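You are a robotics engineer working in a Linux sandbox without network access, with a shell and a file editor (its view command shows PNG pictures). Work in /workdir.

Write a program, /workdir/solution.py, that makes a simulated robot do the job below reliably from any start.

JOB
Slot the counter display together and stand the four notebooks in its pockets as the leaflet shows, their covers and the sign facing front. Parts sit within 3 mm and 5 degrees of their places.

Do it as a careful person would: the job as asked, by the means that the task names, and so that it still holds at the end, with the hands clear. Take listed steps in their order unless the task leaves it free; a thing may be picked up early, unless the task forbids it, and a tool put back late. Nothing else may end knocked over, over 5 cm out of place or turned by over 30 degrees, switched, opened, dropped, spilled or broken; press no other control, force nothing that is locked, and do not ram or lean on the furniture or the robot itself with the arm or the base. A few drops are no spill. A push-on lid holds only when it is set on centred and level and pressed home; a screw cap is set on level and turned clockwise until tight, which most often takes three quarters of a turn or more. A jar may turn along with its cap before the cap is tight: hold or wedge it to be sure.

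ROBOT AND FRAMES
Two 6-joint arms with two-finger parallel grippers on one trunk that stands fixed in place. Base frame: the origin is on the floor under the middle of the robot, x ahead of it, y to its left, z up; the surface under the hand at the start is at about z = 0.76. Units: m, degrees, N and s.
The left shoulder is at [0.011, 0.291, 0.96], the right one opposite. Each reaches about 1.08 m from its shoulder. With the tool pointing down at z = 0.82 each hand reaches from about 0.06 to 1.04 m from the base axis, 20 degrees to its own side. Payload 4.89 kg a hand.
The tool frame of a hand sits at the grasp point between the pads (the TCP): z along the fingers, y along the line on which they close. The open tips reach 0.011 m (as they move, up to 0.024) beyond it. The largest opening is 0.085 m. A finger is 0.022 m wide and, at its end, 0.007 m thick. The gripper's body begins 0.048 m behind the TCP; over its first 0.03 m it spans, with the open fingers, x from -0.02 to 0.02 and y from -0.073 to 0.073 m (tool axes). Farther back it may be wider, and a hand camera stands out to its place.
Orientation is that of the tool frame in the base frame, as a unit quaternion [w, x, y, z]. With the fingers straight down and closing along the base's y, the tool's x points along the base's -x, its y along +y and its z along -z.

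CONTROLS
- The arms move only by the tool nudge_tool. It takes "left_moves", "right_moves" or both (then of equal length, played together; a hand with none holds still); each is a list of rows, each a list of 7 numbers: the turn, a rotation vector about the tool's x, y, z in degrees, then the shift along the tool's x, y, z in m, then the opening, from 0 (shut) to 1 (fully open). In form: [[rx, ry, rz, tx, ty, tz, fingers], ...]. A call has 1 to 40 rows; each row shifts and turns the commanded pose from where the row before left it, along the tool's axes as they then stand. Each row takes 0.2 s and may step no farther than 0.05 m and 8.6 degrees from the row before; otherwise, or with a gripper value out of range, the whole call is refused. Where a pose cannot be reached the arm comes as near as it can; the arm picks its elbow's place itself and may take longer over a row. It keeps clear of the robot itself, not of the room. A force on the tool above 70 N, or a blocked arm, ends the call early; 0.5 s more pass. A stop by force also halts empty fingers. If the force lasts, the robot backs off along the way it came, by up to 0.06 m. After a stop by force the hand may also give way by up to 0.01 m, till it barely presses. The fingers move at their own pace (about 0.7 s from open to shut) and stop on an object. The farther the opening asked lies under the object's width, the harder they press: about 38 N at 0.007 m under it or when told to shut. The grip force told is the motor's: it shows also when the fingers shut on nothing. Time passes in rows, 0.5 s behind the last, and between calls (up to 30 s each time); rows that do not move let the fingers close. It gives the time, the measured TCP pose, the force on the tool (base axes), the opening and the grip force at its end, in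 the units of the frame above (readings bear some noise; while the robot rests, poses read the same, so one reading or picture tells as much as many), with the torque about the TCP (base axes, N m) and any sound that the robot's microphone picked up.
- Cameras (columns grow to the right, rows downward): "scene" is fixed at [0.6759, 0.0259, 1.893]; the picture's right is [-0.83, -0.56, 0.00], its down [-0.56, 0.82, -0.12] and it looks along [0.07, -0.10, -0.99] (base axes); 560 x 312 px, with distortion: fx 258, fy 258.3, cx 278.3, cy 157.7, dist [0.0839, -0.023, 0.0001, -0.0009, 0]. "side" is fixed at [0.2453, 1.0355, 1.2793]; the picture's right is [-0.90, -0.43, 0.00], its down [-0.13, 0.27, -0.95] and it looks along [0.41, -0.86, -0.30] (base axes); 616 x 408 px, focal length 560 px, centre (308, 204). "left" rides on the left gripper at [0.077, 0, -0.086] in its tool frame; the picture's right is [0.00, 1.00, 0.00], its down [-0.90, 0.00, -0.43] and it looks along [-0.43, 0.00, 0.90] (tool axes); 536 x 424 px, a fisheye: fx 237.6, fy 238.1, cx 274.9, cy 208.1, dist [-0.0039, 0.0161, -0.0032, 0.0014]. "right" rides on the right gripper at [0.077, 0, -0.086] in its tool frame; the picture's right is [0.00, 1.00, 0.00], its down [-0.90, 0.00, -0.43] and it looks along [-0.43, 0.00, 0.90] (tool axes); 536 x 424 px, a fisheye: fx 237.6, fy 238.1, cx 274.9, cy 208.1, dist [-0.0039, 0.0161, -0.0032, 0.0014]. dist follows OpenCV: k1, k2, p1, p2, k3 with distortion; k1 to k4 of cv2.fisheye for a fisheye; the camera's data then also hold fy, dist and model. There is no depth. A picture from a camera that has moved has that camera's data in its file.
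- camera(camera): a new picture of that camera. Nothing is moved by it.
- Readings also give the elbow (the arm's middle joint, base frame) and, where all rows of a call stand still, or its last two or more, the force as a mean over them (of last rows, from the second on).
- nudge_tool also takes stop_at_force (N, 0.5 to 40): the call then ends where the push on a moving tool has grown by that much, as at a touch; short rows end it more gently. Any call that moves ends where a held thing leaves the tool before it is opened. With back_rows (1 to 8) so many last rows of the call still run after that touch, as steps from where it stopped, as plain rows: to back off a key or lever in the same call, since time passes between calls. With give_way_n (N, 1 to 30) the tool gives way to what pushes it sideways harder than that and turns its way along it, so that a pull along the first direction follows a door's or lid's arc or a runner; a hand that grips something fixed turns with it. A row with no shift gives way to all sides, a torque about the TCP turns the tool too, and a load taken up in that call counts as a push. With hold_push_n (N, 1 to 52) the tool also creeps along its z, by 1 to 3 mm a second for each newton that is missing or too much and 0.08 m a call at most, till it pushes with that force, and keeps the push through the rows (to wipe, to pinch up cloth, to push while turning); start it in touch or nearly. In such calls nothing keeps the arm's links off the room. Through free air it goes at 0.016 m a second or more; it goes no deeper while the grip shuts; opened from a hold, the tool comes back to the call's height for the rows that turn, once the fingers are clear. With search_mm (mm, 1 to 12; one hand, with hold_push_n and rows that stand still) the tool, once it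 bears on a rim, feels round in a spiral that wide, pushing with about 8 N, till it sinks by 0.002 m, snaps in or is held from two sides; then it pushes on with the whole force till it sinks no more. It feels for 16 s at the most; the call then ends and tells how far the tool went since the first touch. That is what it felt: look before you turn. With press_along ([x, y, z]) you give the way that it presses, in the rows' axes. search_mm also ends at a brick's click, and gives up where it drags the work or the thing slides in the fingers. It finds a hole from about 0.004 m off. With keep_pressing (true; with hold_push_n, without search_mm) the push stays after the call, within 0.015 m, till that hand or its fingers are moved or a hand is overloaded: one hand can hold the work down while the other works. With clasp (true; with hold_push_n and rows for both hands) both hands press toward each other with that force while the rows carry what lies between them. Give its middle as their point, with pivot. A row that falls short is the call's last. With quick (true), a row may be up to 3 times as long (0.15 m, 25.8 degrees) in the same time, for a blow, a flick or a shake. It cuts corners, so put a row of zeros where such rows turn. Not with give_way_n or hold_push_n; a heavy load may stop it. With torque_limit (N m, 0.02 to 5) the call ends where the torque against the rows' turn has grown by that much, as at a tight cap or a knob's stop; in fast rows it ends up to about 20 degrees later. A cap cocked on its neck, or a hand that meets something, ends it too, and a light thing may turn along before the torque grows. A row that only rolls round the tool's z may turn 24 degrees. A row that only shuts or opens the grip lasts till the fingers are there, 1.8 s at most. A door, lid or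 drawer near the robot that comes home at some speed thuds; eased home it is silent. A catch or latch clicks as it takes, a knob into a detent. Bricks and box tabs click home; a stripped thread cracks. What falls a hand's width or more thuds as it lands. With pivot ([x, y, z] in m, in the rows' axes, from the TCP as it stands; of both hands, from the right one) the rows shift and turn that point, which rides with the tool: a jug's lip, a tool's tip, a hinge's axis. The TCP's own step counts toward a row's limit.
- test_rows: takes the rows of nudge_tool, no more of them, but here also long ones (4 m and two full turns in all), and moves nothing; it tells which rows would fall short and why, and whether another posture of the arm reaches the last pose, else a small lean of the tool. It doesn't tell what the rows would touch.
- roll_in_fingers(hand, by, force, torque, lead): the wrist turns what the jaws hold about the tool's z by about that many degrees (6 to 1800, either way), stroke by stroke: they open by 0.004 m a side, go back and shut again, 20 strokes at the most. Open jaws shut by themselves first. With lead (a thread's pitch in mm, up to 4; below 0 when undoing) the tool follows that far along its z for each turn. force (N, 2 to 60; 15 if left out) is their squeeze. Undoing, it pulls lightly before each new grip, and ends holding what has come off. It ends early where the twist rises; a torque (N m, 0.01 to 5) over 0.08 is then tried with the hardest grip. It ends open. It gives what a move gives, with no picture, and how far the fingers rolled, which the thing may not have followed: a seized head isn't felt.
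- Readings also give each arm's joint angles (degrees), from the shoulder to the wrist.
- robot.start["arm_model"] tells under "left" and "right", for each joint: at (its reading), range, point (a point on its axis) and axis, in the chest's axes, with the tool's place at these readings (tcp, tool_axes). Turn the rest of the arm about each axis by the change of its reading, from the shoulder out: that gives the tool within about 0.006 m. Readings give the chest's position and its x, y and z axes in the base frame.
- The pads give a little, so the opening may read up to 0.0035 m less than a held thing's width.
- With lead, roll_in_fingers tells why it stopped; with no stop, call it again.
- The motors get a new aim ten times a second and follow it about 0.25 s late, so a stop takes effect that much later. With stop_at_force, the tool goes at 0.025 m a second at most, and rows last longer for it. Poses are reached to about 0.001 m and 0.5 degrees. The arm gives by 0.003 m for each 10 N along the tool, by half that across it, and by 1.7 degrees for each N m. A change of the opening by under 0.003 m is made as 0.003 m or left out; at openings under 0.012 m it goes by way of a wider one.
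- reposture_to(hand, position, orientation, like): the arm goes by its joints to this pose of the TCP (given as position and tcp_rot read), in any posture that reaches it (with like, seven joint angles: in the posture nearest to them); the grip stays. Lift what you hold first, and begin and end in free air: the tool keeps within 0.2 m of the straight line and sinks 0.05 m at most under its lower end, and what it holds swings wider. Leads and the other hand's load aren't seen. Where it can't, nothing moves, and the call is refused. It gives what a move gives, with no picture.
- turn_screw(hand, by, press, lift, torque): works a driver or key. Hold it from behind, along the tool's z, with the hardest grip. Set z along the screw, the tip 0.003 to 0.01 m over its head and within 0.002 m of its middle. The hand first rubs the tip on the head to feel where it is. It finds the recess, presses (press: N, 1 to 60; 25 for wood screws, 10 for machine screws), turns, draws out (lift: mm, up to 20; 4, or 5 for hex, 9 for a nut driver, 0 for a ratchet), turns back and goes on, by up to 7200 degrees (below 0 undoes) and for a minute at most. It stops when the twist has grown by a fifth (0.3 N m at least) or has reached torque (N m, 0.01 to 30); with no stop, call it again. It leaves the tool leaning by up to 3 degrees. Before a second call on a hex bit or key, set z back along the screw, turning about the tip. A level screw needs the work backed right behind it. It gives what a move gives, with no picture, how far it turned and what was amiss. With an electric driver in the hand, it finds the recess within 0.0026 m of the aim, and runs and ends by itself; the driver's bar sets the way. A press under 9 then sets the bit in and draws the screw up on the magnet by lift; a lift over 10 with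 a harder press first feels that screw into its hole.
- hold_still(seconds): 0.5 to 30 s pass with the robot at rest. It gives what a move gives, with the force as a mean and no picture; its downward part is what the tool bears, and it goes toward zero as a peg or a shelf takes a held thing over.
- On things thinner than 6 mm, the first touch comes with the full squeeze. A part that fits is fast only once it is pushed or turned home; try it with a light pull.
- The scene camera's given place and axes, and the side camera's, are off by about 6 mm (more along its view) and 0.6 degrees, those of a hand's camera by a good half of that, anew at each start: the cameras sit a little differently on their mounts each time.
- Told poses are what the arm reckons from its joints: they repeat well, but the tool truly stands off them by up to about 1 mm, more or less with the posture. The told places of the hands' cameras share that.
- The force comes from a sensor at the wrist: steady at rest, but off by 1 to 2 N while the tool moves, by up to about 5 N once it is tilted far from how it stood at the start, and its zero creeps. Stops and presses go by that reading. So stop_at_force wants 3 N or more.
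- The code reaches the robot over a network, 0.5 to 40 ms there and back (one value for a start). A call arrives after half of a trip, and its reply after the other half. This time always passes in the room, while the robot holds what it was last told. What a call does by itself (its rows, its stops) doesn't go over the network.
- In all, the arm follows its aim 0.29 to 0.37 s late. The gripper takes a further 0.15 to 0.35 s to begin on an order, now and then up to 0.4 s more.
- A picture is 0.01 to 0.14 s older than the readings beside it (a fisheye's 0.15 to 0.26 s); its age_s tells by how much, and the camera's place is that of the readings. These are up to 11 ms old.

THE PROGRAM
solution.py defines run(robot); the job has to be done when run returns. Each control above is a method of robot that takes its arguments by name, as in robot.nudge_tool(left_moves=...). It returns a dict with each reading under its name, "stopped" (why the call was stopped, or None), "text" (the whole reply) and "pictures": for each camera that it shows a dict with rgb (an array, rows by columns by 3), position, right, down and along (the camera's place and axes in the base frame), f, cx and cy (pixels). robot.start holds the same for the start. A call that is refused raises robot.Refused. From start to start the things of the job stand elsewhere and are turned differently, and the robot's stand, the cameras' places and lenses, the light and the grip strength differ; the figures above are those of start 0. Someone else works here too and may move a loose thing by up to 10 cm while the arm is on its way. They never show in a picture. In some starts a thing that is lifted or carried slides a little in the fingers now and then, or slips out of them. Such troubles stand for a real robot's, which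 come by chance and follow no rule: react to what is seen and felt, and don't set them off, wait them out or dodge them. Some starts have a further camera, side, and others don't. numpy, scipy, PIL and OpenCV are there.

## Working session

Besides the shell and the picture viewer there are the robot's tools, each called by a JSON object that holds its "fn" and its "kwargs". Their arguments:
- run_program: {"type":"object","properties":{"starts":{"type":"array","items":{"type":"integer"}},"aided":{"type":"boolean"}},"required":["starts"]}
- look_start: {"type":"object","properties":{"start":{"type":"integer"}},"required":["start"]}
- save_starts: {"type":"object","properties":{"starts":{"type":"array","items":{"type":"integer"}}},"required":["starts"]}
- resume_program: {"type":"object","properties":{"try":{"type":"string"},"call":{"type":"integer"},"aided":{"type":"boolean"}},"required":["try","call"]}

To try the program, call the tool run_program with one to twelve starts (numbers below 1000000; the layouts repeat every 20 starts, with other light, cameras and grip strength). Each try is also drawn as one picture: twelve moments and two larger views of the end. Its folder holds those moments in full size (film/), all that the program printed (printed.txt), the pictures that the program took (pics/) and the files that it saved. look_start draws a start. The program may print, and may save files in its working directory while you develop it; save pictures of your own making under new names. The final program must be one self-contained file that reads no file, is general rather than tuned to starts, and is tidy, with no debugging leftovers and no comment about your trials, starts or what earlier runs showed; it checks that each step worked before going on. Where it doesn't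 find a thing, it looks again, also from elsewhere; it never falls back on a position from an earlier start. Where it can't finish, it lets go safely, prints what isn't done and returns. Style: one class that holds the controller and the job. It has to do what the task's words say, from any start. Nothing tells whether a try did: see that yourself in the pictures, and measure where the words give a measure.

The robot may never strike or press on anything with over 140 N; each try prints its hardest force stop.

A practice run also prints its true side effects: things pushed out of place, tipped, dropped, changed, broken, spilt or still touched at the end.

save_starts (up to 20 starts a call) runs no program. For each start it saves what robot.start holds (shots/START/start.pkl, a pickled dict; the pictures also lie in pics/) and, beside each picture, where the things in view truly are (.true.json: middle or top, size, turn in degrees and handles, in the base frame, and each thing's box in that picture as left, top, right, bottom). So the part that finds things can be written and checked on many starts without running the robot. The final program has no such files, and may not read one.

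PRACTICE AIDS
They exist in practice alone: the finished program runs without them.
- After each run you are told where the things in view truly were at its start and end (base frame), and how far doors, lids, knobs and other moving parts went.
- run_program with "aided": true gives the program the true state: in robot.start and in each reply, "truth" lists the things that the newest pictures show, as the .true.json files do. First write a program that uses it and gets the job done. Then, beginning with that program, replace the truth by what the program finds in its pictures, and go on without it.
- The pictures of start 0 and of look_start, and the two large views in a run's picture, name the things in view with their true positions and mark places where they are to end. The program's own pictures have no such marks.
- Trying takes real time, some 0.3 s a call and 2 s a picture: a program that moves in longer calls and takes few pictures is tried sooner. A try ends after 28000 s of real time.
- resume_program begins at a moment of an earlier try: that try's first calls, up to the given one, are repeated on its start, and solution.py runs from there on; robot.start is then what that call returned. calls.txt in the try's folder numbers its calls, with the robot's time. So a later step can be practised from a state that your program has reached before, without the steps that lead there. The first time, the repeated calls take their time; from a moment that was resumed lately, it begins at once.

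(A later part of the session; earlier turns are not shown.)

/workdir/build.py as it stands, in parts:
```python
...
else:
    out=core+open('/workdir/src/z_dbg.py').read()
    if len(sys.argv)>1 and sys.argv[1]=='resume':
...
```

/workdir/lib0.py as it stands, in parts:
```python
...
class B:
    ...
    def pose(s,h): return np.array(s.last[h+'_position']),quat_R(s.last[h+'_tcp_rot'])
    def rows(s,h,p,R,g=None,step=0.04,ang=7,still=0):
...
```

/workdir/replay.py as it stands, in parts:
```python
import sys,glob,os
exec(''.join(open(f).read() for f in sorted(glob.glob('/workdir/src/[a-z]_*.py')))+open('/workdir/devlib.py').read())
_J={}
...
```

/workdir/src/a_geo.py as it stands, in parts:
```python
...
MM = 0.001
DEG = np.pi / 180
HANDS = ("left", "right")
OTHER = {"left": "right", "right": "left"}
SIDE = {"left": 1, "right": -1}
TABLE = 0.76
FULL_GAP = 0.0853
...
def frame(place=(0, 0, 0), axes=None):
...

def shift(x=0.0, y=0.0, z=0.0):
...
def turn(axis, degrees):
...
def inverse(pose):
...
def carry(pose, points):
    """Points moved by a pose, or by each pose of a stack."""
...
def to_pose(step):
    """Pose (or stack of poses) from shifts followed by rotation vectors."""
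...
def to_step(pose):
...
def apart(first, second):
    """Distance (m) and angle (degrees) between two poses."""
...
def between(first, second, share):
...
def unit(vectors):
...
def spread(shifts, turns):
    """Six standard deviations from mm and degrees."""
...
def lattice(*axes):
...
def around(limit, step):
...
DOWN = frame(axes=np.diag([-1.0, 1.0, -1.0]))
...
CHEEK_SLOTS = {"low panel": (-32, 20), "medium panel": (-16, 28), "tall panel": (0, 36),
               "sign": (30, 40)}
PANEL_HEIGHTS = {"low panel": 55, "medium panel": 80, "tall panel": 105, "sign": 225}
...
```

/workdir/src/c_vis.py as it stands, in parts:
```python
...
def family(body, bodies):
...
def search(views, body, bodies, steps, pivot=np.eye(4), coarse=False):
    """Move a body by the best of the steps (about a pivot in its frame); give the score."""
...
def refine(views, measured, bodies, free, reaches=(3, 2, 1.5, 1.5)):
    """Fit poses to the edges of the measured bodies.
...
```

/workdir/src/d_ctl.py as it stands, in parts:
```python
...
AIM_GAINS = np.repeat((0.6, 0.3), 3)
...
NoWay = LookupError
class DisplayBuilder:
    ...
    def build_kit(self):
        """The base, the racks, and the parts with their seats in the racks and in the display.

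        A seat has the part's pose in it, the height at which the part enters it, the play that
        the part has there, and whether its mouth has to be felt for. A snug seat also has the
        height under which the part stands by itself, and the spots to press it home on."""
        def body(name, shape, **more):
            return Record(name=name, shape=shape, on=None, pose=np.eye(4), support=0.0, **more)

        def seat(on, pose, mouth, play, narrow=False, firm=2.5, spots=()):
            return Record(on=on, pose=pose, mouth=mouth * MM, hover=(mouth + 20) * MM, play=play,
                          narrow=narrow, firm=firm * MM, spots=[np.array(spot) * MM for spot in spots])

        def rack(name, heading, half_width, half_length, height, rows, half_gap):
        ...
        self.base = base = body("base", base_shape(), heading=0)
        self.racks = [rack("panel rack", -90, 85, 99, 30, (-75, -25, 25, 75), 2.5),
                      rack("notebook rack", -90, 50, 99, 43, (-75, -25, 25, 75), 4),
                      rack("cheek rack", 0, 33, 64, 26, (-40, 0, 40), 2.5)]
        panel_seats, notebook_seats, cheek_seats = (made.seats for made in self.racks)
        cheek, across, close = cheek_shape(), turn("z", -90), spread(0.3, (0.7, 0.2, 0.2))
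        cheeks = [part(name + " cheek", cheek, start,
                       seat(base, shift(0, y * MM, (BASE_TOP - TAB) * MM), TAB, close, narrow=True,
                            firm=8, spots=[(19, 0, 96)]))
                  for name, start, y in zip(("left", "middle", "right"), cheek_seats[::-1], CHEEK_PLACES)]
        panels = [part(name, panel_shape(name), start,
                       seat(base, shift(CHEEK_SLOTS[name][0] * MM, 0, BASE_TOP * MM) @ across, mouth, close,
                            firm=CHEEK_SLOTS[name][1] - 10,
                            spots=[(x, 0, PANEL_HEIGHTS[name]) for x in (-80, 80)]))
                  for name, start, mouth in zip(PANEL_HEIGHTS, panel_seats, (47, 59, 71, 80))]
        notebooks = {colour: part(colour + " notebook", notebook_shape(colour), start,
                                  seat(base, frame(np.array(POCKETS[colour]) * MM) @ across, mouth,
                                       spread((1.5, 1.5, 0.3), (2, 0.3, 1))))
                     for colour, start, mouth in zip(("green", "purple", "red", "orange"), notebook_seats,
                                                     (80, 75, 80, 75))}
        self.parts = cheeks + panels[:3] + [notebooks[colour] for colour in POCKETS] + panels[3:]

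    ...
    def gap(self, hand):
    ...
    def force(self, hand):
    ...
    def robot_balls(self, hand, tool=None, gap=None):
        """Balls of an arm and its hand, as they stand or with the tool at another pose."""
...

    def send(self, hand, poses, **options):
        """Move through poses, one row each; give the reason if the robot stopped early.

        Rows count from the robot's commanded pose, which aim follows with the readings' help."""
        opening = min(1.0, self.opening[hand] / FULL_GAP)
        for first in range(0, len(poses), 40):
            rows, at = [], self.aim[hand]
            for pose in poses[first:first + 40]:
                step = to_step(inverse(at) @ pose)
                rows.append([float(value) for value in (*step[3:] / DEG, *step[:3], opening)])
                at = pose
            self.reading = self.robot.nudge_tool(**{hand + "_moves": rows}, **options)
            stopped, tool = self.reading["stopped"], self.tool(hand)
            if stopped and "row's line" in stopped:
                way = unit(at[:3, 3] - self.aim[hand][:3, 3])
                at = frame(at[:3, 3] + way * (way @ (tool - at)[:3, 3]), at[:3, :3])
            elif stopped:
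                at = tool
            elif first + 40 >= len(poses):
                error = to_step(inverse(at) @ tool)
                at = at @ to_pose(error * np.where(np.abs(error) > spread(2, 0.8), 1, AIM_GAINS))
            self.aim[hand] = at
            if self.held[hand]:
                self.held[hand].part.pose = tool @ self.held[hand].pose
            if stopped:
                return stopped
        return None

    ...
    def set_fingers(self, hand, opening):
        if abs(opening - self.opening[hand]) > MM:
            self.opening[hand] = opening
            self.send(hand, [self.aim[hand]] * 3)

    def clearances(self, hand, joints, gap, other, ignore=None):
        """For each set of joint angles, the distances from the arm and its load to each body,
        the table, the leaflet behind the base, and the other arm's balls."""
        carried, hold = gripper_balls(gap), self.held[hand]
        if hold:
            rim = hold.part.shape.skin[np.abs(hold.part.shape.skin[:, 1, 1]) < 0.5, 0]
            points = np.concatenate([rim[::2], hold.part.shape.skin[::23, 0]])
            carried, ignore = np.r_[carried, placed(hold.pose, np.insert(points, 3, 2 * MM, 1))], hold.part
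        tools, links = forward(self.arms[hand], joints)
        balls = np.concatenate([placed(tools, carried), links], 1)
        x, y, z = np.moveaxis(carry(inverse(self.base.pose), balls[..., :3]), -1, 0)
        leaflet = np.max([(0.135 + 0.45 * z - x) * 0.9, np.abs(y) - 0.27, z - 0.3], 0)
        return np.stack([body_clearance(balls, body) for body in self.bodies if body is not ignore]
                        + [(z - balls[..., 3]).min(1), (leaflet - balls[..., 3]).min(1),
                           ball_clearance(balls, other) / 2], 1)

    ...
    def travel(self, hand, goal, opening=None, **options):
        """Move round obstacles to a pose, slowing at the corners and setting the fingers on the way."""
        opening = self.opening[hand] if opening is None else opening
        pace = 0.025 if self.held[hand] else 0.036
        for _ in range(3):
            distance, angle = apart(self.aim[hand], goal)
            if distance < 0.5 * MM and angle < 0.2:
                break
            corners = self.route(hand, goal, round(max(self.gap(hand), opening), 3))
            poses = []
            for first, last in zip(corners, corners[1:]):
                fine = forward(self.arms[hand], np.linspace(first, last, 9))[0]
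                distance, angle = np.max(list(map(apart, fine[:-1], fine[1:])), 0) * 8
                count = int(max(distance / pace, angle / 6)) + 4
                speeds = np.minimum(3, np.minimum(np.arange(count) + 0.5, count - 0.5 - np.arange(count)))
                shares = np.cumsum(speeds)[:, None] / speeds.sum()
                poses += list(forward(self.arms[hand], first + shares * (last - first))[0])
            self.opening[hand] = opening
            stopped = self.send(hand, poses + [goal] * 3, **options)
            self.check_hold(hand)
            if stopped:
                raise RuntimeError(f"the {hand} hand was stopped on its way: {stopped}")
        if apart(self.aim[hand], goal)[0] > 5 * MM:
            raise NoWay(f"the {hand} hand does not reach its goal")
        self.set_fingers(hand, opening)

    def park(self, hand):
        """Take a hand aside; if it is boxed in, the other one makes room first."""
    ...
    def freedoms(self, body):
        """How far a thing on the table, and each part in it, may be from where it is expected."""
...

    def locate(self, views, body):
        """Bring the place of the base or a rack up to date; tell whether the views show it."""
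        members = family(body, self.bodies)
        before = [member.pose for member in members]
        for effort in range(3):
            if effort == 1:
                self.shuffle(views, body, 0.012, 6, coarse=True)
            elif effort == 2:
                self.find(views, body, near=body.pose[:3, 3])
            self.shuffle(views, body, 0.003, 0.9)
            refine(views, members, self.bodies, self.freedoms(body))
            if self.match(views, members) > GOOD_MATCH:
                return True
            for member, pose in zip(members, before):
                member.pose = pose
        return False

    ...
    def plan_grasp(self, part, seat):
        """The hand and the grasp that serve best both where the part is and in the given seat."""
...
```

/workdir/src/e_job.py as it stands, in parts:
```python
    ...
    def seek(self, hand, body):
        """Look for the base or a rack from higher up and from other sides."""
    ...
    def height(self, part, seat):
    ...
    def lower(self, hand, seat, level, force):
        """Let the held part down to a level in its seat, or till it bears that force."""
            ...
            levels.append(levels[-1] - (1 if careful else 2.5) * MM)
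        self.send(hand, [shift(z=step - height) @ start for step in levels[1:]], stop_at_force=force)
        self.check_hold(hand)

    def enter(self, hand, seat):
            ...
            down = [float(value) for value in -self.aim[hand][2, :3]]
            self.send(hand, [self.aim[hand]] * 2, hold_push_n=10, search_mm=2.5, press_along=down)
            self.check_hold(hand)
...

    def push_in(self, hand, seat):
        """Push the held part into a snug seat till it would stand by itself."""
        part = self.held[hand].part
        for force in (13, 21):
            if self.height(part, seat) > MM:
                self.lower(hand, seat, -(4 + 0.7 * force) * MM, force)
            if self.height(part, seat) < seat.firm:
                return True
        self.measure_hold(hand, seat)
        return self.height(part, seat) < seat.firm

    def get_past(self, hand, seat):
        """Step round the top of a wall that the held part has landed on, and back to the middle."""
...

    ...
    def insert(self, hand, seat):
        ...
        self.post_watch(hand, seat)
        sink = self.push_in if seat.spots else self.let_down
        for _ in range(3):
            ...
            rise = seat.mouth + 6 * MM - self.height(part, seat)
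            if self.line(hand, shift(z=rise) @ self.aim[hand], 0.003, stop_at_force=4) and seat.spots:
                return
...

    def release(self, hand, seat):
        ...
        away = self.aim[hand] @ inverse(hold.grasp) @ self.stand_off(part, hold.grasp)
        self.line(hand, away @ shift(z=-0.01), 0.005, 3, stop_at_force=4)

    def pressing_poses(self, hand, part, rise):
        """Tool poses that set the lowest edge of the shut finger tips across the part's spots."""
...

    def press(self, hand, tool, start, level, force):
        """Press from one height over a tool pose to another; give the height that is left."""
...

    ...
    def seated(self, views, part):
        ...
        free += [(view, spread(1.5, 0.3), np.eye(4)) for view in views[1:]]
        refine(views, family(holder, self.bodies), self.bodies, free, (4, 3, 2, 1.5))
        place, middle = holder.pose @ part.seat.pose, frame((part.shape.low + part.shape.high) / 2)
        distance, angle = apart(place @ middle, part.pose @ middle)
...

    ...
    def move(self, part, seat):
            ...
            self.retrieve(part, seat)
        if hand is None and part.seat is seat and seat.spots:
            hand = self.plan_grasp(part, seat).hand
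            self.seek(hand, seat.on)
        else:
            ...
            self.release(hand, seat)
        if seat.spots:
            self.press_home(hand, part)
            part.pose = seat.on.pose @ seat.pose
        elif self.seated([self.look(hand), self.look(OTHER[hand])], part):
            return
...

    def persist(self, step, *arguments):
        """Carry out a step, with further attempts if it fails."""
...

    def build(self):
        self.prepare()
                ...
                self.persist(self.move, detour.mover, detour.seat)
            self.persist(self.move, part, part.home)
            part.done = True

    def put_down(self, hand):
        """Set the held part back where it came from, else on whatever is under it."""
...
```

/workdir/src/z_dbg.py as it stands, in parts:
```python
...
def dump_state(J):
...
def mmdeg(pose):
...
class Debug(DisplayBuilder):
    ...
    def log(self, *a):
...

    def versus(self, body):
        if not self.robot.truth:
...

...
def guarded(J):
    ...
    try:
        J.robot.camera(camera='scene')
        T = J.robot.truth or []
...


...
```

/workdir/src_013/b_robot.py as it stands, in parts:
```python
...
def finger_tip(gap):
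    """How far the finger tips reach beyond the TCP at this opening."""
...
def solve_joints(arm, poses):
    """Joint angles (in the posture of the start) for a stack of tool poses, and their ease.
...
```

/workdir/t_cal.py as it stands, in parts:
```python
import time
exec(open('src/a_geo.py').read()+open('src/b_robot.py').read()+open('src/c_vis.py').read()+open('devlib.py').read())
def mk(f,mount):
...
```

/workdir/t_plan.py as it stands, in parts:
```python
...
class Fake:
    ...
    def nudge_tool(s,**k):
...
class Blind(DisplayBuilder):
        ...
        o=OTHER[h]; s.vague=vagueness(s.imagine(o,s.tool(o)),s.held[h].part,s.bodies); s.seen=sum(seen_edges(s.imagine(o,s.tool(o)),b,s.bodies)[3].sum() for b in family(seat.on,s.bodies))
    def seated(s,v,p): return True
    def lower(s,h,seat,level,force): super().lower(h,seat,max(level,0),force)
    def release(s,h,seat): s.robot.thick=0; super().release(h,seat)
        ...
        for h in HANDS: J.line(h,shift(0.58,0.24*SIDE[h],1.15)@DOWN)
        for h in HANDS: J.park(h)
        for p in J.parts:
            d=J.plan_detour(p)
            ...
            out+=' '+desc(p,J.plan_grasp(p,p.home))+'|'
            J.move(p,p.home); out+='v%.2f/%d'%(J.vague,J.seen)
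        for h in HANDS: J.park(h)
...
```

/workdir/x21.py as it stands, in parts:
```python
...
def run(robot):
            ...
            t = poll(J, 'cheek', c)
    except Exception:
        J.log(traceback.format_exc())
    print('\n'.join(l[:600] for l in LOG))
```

View /workdir/runs/016_start1/film.png

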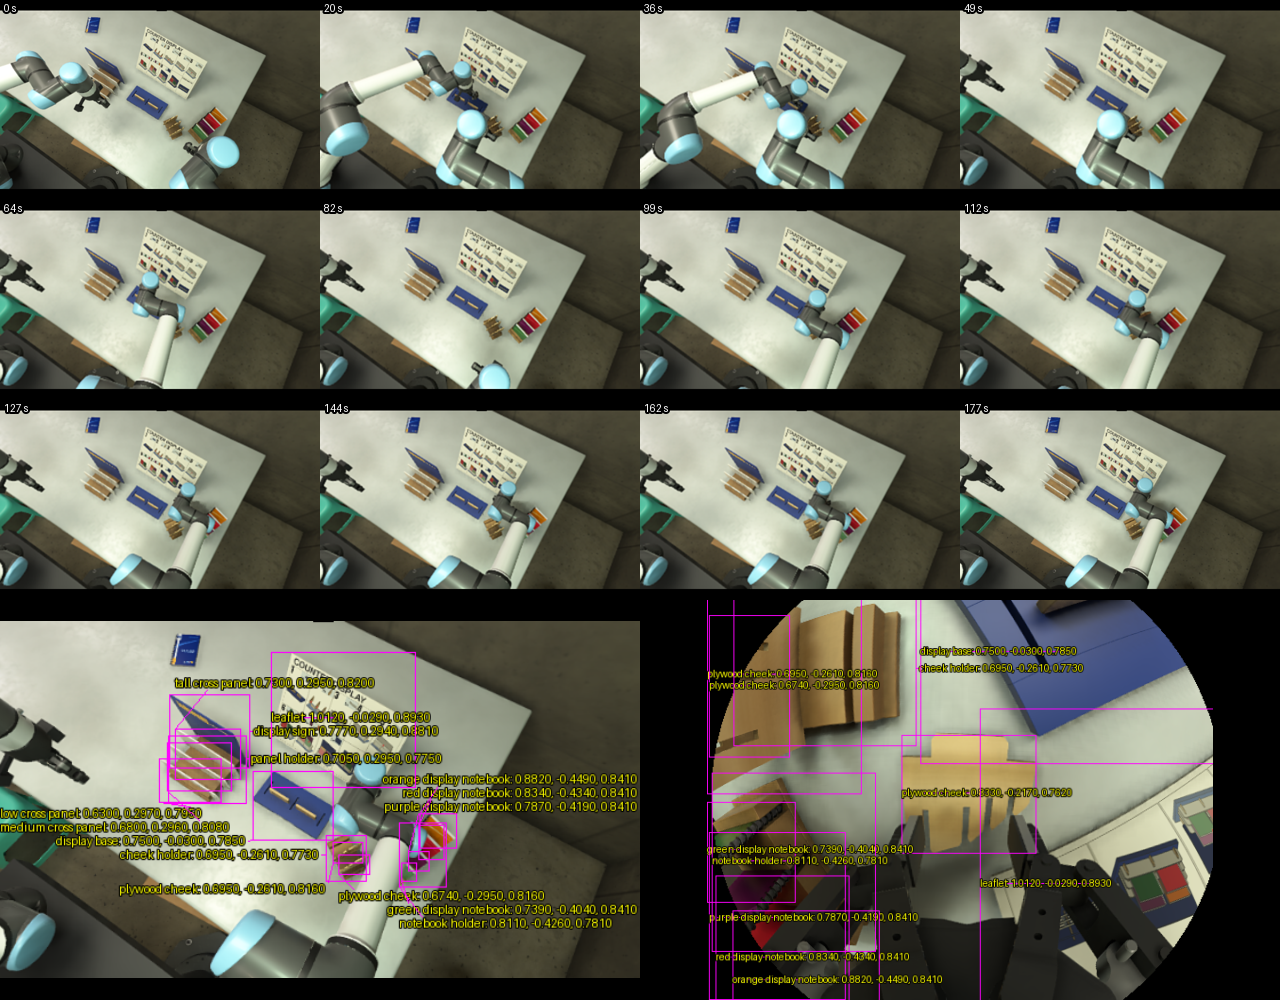

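```bash
cd /workdir && cp -r src src_015 && python3 - <<'E'
def sub(f,*pairs):
    s=open(f).read()
    for a,b in pairs:
        assert s.count(a)==1,(s.count(a),a)
        s=s.replace(a,b)
    open(f,'w').write(s)
def cut(f,start,end,new):
    s=open(f).read(); i=s.index(start); j=s.index(end,i)
    open(f,'w').write(s[:i]+new+s[j:])
D,E_='src/d_ctl.py','src/e_job.py'
sub(D,('''the part has there, and whether its mouth has to be felt for. A snug seat also has the
        height under which the part stands by itself, and the spots to press it home on."""''',
'''the part has there, and whether its mouth has to be felt for. A snug seat also has, for
        each hand that presses, the part's corner to press on and the side to lean to."""'''),
('''        def seat(on, pose, mouth, play, narrow=False, firm=2.5, spots=()):
            return Record(on=on, pose=pose, mouth=mouth * MM, hover=(mouth + 20) * MM, play=play,
                          narrow=narrow, firm=firm * MM, spots=[np.array(spot) * MM for spot in spots])
''','''        def seat(on, pose, mouth, play, narrow=False, **corners):
            return Record(on=on, pose=pose, mouth=mouth * MM, hover=(mouth + 20) * MM, play=play,
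                          narrow=narrow, corners=corners)

        def corner(x, z, outward):
            return Record(point=np.array([x, 0, z]) * MM, outward=outward)
'''),
('''                            firm=8, spots=[(19, 0, 96)]))''','''                            right=corner(14.4, 96, -1)))'''),
('''                            firm=CHEEK_SLOTS[name][1] - 10,
                            spots=[(x, 0, PANEL_HEIGHTS[name]) for x in (-80, 80)]))''',
'''                            left=corner(-112, PANEL_HEIGHTS[name], -1),
                            right=corner(112, PANEL_HEIGHTS[name], 1)))'''),
('''        self.parts = cheeks + panels[:3]''','''        self.panels = panels
        self.parts = cheeks + panels[:3]'''))
cut(D,'    def send(self, hand, poses','    def clearances(','''    def rows(self, hand, poses):
        """Rows that take a hand through poses."""
        steps = [to_step(inverse(first) @ last) for first, last in zip([self.aim[hand]] + poses, poses)]
        opening = min(1.0, self.opening[hand] / FULL_GAP)
        return [[float(value) for value in (*step[3:] / DEG, *step[:3], opening)] for step in steps]

    def follow(self, hand, goal, at_rest):
        """Keep track of the robot's commanded pose, from which rows count, and of the held part."""
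        stopped, tool = self.reading["stopped"], self.tool(hand)
        if stopped and "row's line" in stopped:
            way = unit(goal[:3, 3] - self.aim[hand][:3, 3])
            goal = frame(goal[:3, 3] + way * (way @ (tool - goal)[:3, 3]), goal[:3, :3])
        elif stopped:
            goal = tool
        elif at_rest:
            error = to_step(inverse(goal) @ tool)
            goal = goal @ to_pose(error * np.where(np.abs(error) > spread(2, 0.8), 1, AIM_GAINS))
        self.aim[hand] = goal
        if self.held[hand]:
            self.held[hand].part.pose = tool @ self.held[hand].pose

    def send(self, paths, **options):
        """Move each hand through its poses, one row each; give the reason if the robot stopped early."""
        count = max(map(len, paths.values()))
        for first in range(0, count, 40):
            pieces = {hand: poses[first:first + 40] for hand, poses in paths.items()}
            moves = {hand + "_moves": self.rows(hand, poses) for hand, poses in pieces.items()}
            self.reading = self.robot.nudge_tool(**moves, **options)
            for hand, poses in pieces.items():
                self.follow(hand, poses[-1], first + 40 >= count)
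            if self.reading["stopped"]:
                break
        return self.reading["stopped"]

    def lines(self, goals, step=0.02, rest=2, **options):
        """Move each hand straight to its goal."""
        distance, angle = np.max([apart(self.aim[hand], goal) for hand, goal in goals.items()], 0)
        count = int(np.ceil(max(distance / step, angle / 5, 1e-6)))
        shares = np.minimum(1, np.arange(1, count + rest + 1) / count)
        return self.send({hand: [between(self.aim[hand], goal, share) for share in shares]
                          for hand, goal in goals.items()}, **options)

    def line(self, hand, goal, step=0.02, rest=2, **options):
        return self.lines({hand: goal}, step, rest, **options)

    def set_fingers(self, hand, opening):
        if abs(opening - self.opening[hand]) > MM:
            self.opening[hand] = opening
            self.send({hand: [self.aim[hand]] * 3})

''')
sub(D,('''        """Move round obstacles to a pose, slowing at the corners and setting the fingers on the way."""''',
'''        """Move round obstacles to a pose, slowing at the corners.

        The fingers open on the way, but they close only at its end."""'''),
('''            self.opening[hand] = opening
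            stopped = self.send(hand, poses + [goal] * 3, **options)''','''            self.opening[hand] = max(opening, self.opening[hand])
            stopped = self.send({hand: poses + [goal] * 3}, **options)'''),
('''    def locate(self, views, body):''','''    def fit(self, views, holder, free, reaches):
        """Fit a holder and its parts to the edges; a part that does not fit may be leaning."""
        members = family(holder, self.bodies)
        refine(views, members, self.bodies, free, reaches)
        doubtful = [part for part in members[1:] if part.support < 0.5 and part.shape.high[2] > 0.1]
        for part in doubtful:
            part.pose = holder.pose @ part.seat.pose
            leans = np.outer(around(3 * part.seat.play[3], 0.3 * DEG), np.eye(6)[3])
            search(views, part, self.bodies, leans, shift(z=0.01))
        if doubtful:
            refine(views, members, self.bodies, free, reaches)

    def locate(self, views, body):'''),
('''            refine(views, members, self.bodies, self.freedoms(body))
''','''            self.fit(views, body, self.freedoms(body), (3, 2, 1.5, 1.5))
'''))
sub(E_,('''self.send(hand, [shift(z=step - height) @ start for step in levels[1:]], stop_at_force=force)''','''self.send({hand: [shift(z=step - height) @ start for step in levels[1:]]}, stop_at_force=force)'''),
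('''self.send(hand, [self.aim[hand]] * 2, hold''','''self.send({hand: [self.aim[hand]] * 2}, hold'''),
('''            if self.height(part, seat) < seat.firm:
                return True
            if seat.narrow or''','''            if self.height(part, seat) < 2.5 * MM:
                return True
            if seat.narrow or'''),
('self.push_in if seat.spots else','self.push_in if seat.corners else'),
('stop_at_force=4) and seat.spots:','stop_at_force=4) and seat.corners:'),
('''        self.line(hand, away @ shift(z=-0.01), 0.005, 3, stop_at_force=4)
''','''        if all(self.line(hand, away @ shift(z=-0.01), 0.005, 3, stop_at_force=force) for force in (4, 4, 8)):
            raise RuntimeError(f"the fingers do not come off the {part.name}")
'''),
('''        refine(views, family(holder, self.bodies), self.bodies, free, (4, 3, 2, 1.5))
''','''        self.fit(views, holder, free, (4, 3, 2, 1.5))
'''),
('''        if hand is None and part.seat is seat and seat.spots:
            hand = self.plan_grasp(part, seat).hand
            self.seek(hand, seat.on)''','''        if hand is None and part.seat is seat and seat.corners:
            hand = "right"
            self.seek(hand, seat.on)'''),
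('''        if seat.spots:
            self.press_home(hand, part)
            part.pose = seat.on.pose @ seat.pose
''','''        if seat.corners:
            self.park(OTHER[hand])
            self.press_home(part, hand)
'''),
('''            self.persist(self.move, part, part.home)
            part.done = True
''','''            self.persist(self.move, part, part.home)
            part.done = True
        self.persist(self.settle)
'''),
('''    def build(self):''','''    def settle(self):
        """Press all panels home once more, since each that goes in may lift those before it."""
        for panel in self.panels[2::-1]:
            self.press_home(panel)

    def build(self):'''))
cut(E_,'    def push_in(','    def get_past(','''    def push_in(self, hand, seat):
        """Push the held part into a snug seat; tell whether it would stand there by itself."""
        self.lower(hand, seat, -2 * MM, 13)
        return self.height(self.held[hand].part, seat) < seat.mouth - 8 * MM

''')
cut(E_,'    def pressing_poses(','    def seated(','''    def pressing_pose(self, hand, part, rise):
        """A free tool pose that has the shut finger tips on the hand's corner of the seated part."""
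        corner, place = part.seat.corners[hand], part.seat.on.pose @ part.seat.pose
        upright = frame(axes=inverse(part.seat.pose)[:3, :3])
        options = lattice((12, 20, 28), (0, 10, 20), (0, 30, 60, 90, -30))
        others = self.robot_balls(OTHER[hand])
        for outward, forward, yaw in options[np.argsort(np.abs(options) @ (1, 1, 0.05))]:
            tool = (place @ frame(corner.point) @ turn("y", outward * corner.outward) @ turn("x", forward)
                    @ upright @ turn("z", -yaw * SIDE[hand]) @ DOWN @ shift(z=-finger_tip(0)))
            joints, ease = solve_joints(self.arms[hand], np.array([tool, shift(z=rise) @ tool]))
            if ease.min() > 15 and self.clearances(hand, joints, 0.0, others, part).min() > 2 * MM:
                return tool
        raise NoWay(f"the {hand} hand cannot press on the {part.name}")

    def press(self, tools, force):
        """Press down toward the tool poses; give the most by which a hand stays above its pose."""
        self.lines({hand: shift(z=-0.004 - 0.0006 * force) @ tool for hand, tool in tools.items()},
                   0.003, 0, stop_at_force=force)
        return max((inverse(tool) @ self.tool(hand))[2, 3] / tool[2, 2] for hand, tool in tools.items())

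    def press_home(self, part, first="left"):
        """Press a part straight down, a panel at both ends at once, till it stands on the base."""
        rise, tools = max(0.0, self.height(part, part.seat)) + 0.015, {}
        for hand in sorted(part.seat.corners, key=lambda hand: hand != first):
            tools[hand] = self.pressing_pose(hand, part, rise)
            self.travel(hand, shift(z=rise) @ tools[hand], 0.0)
        home = any(self.press(tools, force) < 1.5 * MM for force in (14, 14, 26, 40))
        self.lines({hand: shift(z=rise) @ tool for hand, tool in tools.items()}, 0.01)
        if not home:
            raise RuntimeError(f"the {part.name} does not go home")
        part.pose = part.seat.on.pose @ part.seat.pose

''')
Z='src/z_dbg.py'
cut(Z,'    def send(self','    def versus(','''    def send(self, paths, **options):
        r = super().send(paths, **options)
        for hand, poses in paths.items():
            e = inverse(poses[-1]) @ self.tool(hand)
            d, a = apart(poses[-1], self.tool(hand))
            lines = [l for l in self.reading['text'].split('\\n') if l.split(':')[0] not in self.reading and l.strip()]
            if (r and not (options.get('stop_at_force') and 'changed by' in r and (self.held[hand] or not self.opening[hand]))) or (not r and (d > 2.5 * MM or a > 0.8)) or lines:
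                self.log('  send', hand, len(poses), {k: v for k, v in options.items() if k != 'press_along'}, 'err', mmdeg(e), 'F', self.force(hand), 'gap %.1f' % (self.gap(hand) / MM), (r or '')[:110], [l[:200] for l in lines if not r or r not in l])
        return r

''')
cut(Z,'    def press(self','    def seated(','''    def press(self, tools, force):
        r = super().press(tools, force)
        self.log('press', force, '-> %.1f' % (r / MM), *['%s %.1f d %s F %s' % (h, (inverse(t) @ self.tool(h))[2, 3] / t[2, 2] / MM, (self.tool(h) - t)[:2, 3] / MM, self.force(h)) for h, t in tools.items()], (self.reading['stopped'] or '')[:34])
        return r

''')
E
sed -i "s/    def lower(s,h,seat,level,force): super().lower(h,seat,max(level,0),force)/&\n    def press(s,tools,force): s.lines(tools); s.pr=''.join('%d'%np.degrees(np.arccos(-t[2,2]))+'°' for t in tools.values()); return 0/; s/out+='v%.2f\/%d'%(J.vague,J.seen)/out+=J.pr if p.home.corners else ''/; s/^        for h in HANDS: J.park(h)\n    except/XX/" t_plan.py && python3 - <<'E'
s=open('/workdir/t_plan.py').read()
s=s.replace("""        for h in HANDS: J.park(h)
    except""","""        for p in J.panels[2::-1]: J.press_home(p); out+=' '+J.pr
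        for h in HANDS: J.park(h)
    except""")
open('/workdir/t_plan.py','w').write(s)
E
(python3 t_plan.py 0 7 11 > /tmp/p1.txt 2>&1 &  python3 t_plan.py 2 4 9 > /tmp/p2.txt 2>&1; wait); cat /tmp/p1.txt /tmp/p2.txt
```

```text
0 [ 0.85 -0.08]  R12,-7/15 c0.3|12° R6,-11/0 c0.2|12° R6,-15/0 c0.1|12° L-30,0/15 c0.6|12°12° L10,3/30 c1.1|12°12° L-110,3/45 c1.8|12°12° R0,0/0f c0.1| R0,-7/-15f c0.3| R0,0/-15 c0.5| R0,0/-30 c0.6| L-100,-60/45 c1.0|15°12° 27°27° 22°22° 15°15° calls 233 rows 2932 ease 14 25s
7 [0.7  0.12]  R12,-7/15 c0.3|12° R12,-7/0 c0.1|12° R6,-15/0 c0.1|12° L20,0/0 c0.4|12°12° L20,3/0 c0.7|12°12° [sign L0,-47/0f c0.1] L0,3/0 c0.6|12°12° R0,0/0f c0.1| R0,-4/-15f c0.2| R0,0/0f c0.2| R0,0/-30f c0.5| L0,0/0f c0.1|12°12° 27°27° 22°22° 15°15° calls 251 rows 3137 ease 24 40s
11 [ 0.75 -0.03]  R12,-7/0 c0.1|12° R12,-7/0 c0.1|12° R6,-15/0 c0.1|12° L20,0/0 c0.3|12°12° L20,3/0 c0.6|12°12° [sign L0,0/0 c0.0] L0,3/0 c0.6|12°12° R0,0/0 c0.1| R0,0/0f c0.1| R0,0/0 c0.3| R0,0/0f c0.3| L-20,-36/15 c0.3|12°12° 27°27° 22°22° 15°15° calls 252 rows 3123 ease 13 43s
2 [ 0.8  -0.08]  R6,-11/0 c0.2|12° R12,-7/0 c0.1|12° R6,-15/0 c0.1|12° L-20,0/0 c0.3|12°12° L-50,3/0 c0.8|12°12° [sign L0,-47/0 c0.1] L-30,3/15 c1.0|12°12° R0,0/0f c0.1| R0,0/0f c0.1| R0,0/0f c0.3| R0,0/-15f c0.5| R10,-11/-30f c0.6|12°12° 27°27° 22°22° 15°15° calls 249 rows 3079 ease 20 29s
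4 [0.8  0.07]  L12,-7/0 c0.3| FAIL left cheek the right hand cannot press on the left cheek calls 19 rows 221 ease 13 4s
9 [ 0.75 -0.03]  R12,-7/0 c0.1|12° R12,-7/0 c0.1|12° R6,-15/0 c0.1|12° L20,0/0 c0.3|12°12° L20,3/0 c0.6|12°12° [sign L0,0/0 c0.0] L0,3/0 c0.6| FAIL tall panel the left hand cannot press on the tall panel calls 141 rows 1519 ease 35 20s
```

```bash
cd /workdir && cat > ed.py <<'E'
def sub(f,*pairs):
    s=open(f).read()
    for a,b in pairs:
        assert s.count(a)==1,(s.count(a),a)
        s=s.replace(a,b)
    open(f,'w').write(s)
def cut(f,start,end,new):
    s=open(f).read(); i=s.index(start); j=s.index(end,i) if end else len(s)
    open(f,'w').write(s[:i]+new+s[j:])
A,B,C,D,E,Z=['/workdir/src/'+n for n in ('a_geo.py','b_robot.py','c_vis.py','d_ctl.py','e_job.py','z_dbg.py')]
E
python3 - <<'X'
from ed import *
sub(D,('''A snug seat also has, for
        each hand that presses, the part's corner to press on and the side to lean to."""''','''A snug seat also has the
        part's corners to press on: one for any hand, or one for the left and one for the right."""'''),
('''narrow=False, **corners):''','''narrow=False, corners=()):'''),
('''narrow=narrow, corners=corners)

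        def corner(x, z, outward):
            return Record(point=np.array([x, 0, z]) * MM, outward=outward)
''','''narrow=narrow,
                          corners=[Record(place=shift(x * MM, 0, z * MM), outward=way) for x, z, way in corners])
'''),
('''right=corner(14.4, 96, -1)))''','''corners=[(14.4, 96, -1)]))'''),
('''                            left=corner(-112, PANEL_HEIGHTS[name], -1),
                            right=corner(112, PANEL_HEIGHTS[name], 1)))''','''                            corners=[(112 * way, PANEL_HEIGHTS[name], way) for way in (-1, 1)]))'''))
cut(E,'    def pressing_pose(','    def press(','''    def pressing_pose(self, hand, part, corner, rise):
        """A free tool pose that has the shut finger tips on a corner of the seated part."""
        place = part.seat.on.pose @ part.seat.pose @ corner.place
        upright = frame(axes=inverse(part.seat.pose)[:3, :3])
        options = lattice((12, 6, 20, 28), (0, 10, 20, -10, 30), around(90, 30))
        others = self.robot_balls(OTHER[hand])
        for outward, forward, yaw in options[np.argsort(np.abs(options - (12, 0, 10)) @ (1, 1, 0.05))]:
            tool = (place @ turn("y", outward * corner.outward) @ turn("x", forward) @ upright
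                    @ turn("z", -yaw * SIDE[hand]) @ DOWN @ shift(z=-finger_tip(0)))
            joints, ease = solve_joints(self.arms[hand], np.array([tool, shift(z=rise) @ tool]))
            if ease.min() > 15 and self.clearances(hand, joints, 0.0, others, part).min() > 2 * MM:
                return tool
        raise NoWay(f"the {hand} hand cannot press on the {part.name}")

''')
sub(E,('''        for hand in sorted(part.seat.corners, key=lambda hand: hand != first):
            tools[hand] = self.pressing_pose(hand, part, rise)
''','''        corners = dict(zip(HANDS if len(part.seat.corners) == 2 else [first], part.seat.corners))
        for hand in sorted(corners, key=lambda hand: hand != first):
            tools[hand] = self.pressing_pose(hand, part, corners[hand], rise)
'''))
X
(python3 t_plan.py 0 1 2 3 4 5 6 7 8 9 > /tmp/p1.txt 2>&1 &  python3 t_plan.py 10 11 12 13 14 15 16 17 18 19 > /tmp/p2.txt 2>&1; wait); cat /tmp/p1.txt /tmp/p2.txt | sed -E 's/[LR]-?[0-9]+,-?[0-9]+\/-?[0-9]+f? c[0-9.]+\|//g'
```

```text
0 [ 0.85 -0.08]  12° 12° 12° 12°12° 12°12° 12°12°     15°12° 27°27° 22°22° 15°15° calls 233 rows 2932 ease 14 24s
1 [ 0.75 -0.03]  12° 12° 12° 12°12° 12°12° [sign L0,-47/0f c0.3] 12°12°     12°12° 27°27° 22°22° 15°15° calls 249 rows 3083 ease 11 30s
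2 [ 0.8  -0.08]  12° 12° 12° 12°12° 12°12° [sign L0,-47/0 c0.1] 12°12°     12°12° 27°27° 22°22° 15°15° calls 249 rows 3079 ease 20 28s
3 [0.75 0.02]  12° 12° 12° 6°12° 6°12° [sign L0,-47/0f c0.3] 12°12°     12°12° 27°27° 22°22° 15°15° calls 249 rows 3241 ease 10 35s
4 [0.8  0.07]  12° 12° 12° 12°12° 12°12° [sign L0,-47/0f c0.2] 12°12°     12°12° 27°27° 22°22° 15°15° calls 251 rows 3222 ease 13 33s
5 [ 0.8  -0.03]  12° 12° 12° 12°12° 12°12° [sign L0,0/0 c0.0] 12°12°    [orange notebook R0,-23/45 c1.0]  12°12° 27°27° 22°22° 15°15° calls 264 rows 3219 ease 22 37s
6 [0.75 0.02]  12° 12° 12° 12°12° 12°12° [sign L0,0/0 c0.1] 12°12°     12°12° 27°27° 22°22° 15°15° calls 249 rows 2986 ease 10 30s
7 [0.7  0.12]  12° 12° 12° 12°12° 12°12° [sign L0,-47/0f c0.1] 12°12°     12°12° 27°27° 22°22° 15°15° calls 251 rows 3137 ease 24 39s
8 [0.85 0.12]  12° 20° 12° 12°12° 12°12° [sign L0,0/0 c0.1] 12°12°    [orange notebook R0,0/0f c0.1]  12°15° 27°27° 22°22° 15°15° calls 266 rows 3413 ease 15 37s
9 [ 0.75 -0.03]  12° 12° 12° 12°12° 12°12° [sign L0,0/0 c0.0] 6°12°     12°12° 27°27° 22°22° 15°15° calls 249 rows 2952 ease 12 30s
10 [0.8  0.02]  12° 12° 12° 12°12° 12°12° [sign L0,0/0 c0.0] 12°12°     12°12° 27°27° 22°22° 15°15° calls 248 rows 3038 ease 16 29s
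11 [ 0.75 -0.03]  12° 12° 12° 12°12° 12°12° [sign L0,0/0 c0.0] 12°12°     12°12° 27°27° 22°22° 15°15° calls 252 rows 3123 ease 13 44s
12 [0.75 0.07]  12° 12° 12° 30°12° 15°12° [sign L0,-47/0f c0.3] 12°12°     12°12° 27°27° 22°22° 15°15° calls 248 rows 3183 ease 15 37s
13 [0.7  0.12]  12° 12° 12° 12°12° 12°12° [sign L0,0/0 c0.1] 12°12°     12°12° 27°27° 22°22° 15°15° calls 249 rows 3034 ease 24 35s
14 [0.75 0.02]  12° 12° 12° 6°12° 15°12° [sign L0,-47/0f c0.2] 12°12°     12°12° 27°27° 22°22° 15°15° calls 249 rows 3085 ease 15 34s
15 [0.75 0.02]  12° 12° 12° 15°12° 23°12° [sign L0,-47/0f c0.2] 12°12°     12°12° 27°27° 22°22° 15°15° calls 249 rows 3180 ease 9 35s
16 [0.85 0.07]  27° 12° 12° 12°12° 12°12° [sign L0,-47/0 c0.1] 12°12°     12°15° 27°27° 22°22° 15°15° calls 248 rows 3163 ease 10 33s
17 [0.7  0.12]  12° 12° 12° 15°12° 12°12° [sign L0,-47/0f c0.2] 12°12°     12°12° 27°27° 22°22° 15°15° calls 250 rows 3144 ease 22 47s
18 [0.8  0.02]  12° 12° 12° 12°12° 12°12° [sign L0,0/0 c0.1] 12°12°     12°12° 27°27° 22°22° 15°15° calls 248 rows 3068 ease 21 34s
19 [ 0.8  -0.03]  12° 12° 12° 6°12° 6°12° [sign L0,0/0 c0.3] 12°12°     12°12° 27°27° 22°22° 15°15° calls 249 rows 3096 ease 13 35s
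```

```bash
cd /workdir && python3 - <<'X'
from ed import *
cut(E,'    def pressing_pose(','    def press(','''    def pressing_pose(self, hand, part, corner, rise):
        """A free tool pose that has the shut finger tips on a corner of the seated part."""
        place = part.seat.on.pose @ part.seat.pose @ corner.place
        upright = frame(axes=inverse(part.seat.pose)[:3, :3])
        options = lattice((12, 6, 20, 28), (0, 10, 20, -10, 30), around(90, 30))
        tools = np.array([place @ turn("y", outward * corner.outward) @ turn("x", forward) @ upright
                          @ turn("z", -yaw * SIDE[hand]) @ DOWN @ shift(z=-finger_tip(0))
                          for outward, forward, yaw in options])
        joints, ease = solve_joints(self.arms[hand], np.r_[tools, shift(z=rise) @ tools])
        room = self.clearances(hand, joints, 0.0, self.robot_balls(OTHER[hand]), part).min(1)
        room = np.where(ease > 15, room, 0).reshape(2, -1).min(0)
        if room.max() < 2 * MM:
            raise NoWay(f"the {hand} hand cannot press on the {part.name}")
        costs = np.abs(options - (12, 0, 10)) @ (1, 1, 0.05) + 2 * np.maximum(0, 7 - room / MM)
        return tools[np.where(room < 2 * MM, np.inf, costs).argmin()]

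''')
sub(Z,('''    def get_past(self''','''    def finals(self, word):
        self.robot.camera(camera='scene')
        T = self.robot.truth or []
        T = T + [t for k, t in self.robot.known.items() if all(u['name'] != k for u in T)]
        B = [t for t in T if t['name'] == 'display base']
        for p in self.parts if B else []:
            home = shift(*B[0]['centre'][:2], TABLE) @ turn('z', B[0]['yaw'] + 90) @ p.home.pose
            c = carry(home, (p.shape.low + p.shape.high) / 2)
            t = min(T, key=lambda t: np.linalg.norm(c - t['centre']) + (p.name.split()[-1] not in t['name']))
            self.log(word, p.name, (t['centre'] - c) / MM, 'tilt', t.get('tilt'), t['foot_top_z'])

    def settle(self):
        pickle.dump(dump_state(self), open('state_%03d.pkl' % self.robot.n, 'wb'))
        self.log('=== SETTLE')
        self.finals('before')
        super().settle()

    def get_past(self'''))
cut(Z,"        J.robot.camera(camera='scene')","    except Exception:\n        print(traceback","        J.finals('final')\n")
X
(python3 t_plan.py 3 12 > /tmp/p1.txt 2>&1 &  python3 t_plan.py 15 19 > /tmp/p2.txt 2>&1; wait); cat /tmp/p1.txt /tmp/p2.txt | sed -E 's/[LR]-?[0-9]+,-?[0-9]+\/-?[0-9]+f? c[0-9.]+\|//g'; python3 build.py
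```

```text
3 [0.75 0.02]  12° 12° 12° 6°12° 6°12° [sign L0,-47/0f c0.3] 12°12°     12°12° 27°27° 22°22° 15°15° calls 249 rows 3231 ease 10 36s
12 [0.75 0.07]  12° 12° 12° 30°12° 11°12° [sign L0,-47/0f c0.3] 12°12°     12°12° 27°27° 22°22° 15°15° calls 248 rows 3181 ease 15 37s
15 [0.75 0.02]  12° 12° 12° 23°12° 20°12° [sign L0,-47/0f c0.2] 12°12°     12°12° 27°27° 22°22° 15°15° calls 249 rows 3156 ease 9 35s
19 [ 0.8  -0.03]  12° 12° 12° 6°12° 6°12° [sign L0,0/0 c0.3] 12°12°     12°12° 27°27° 22°22° 15°15° calls 249 rows 3077 ease 13 34s
1838 lines
```

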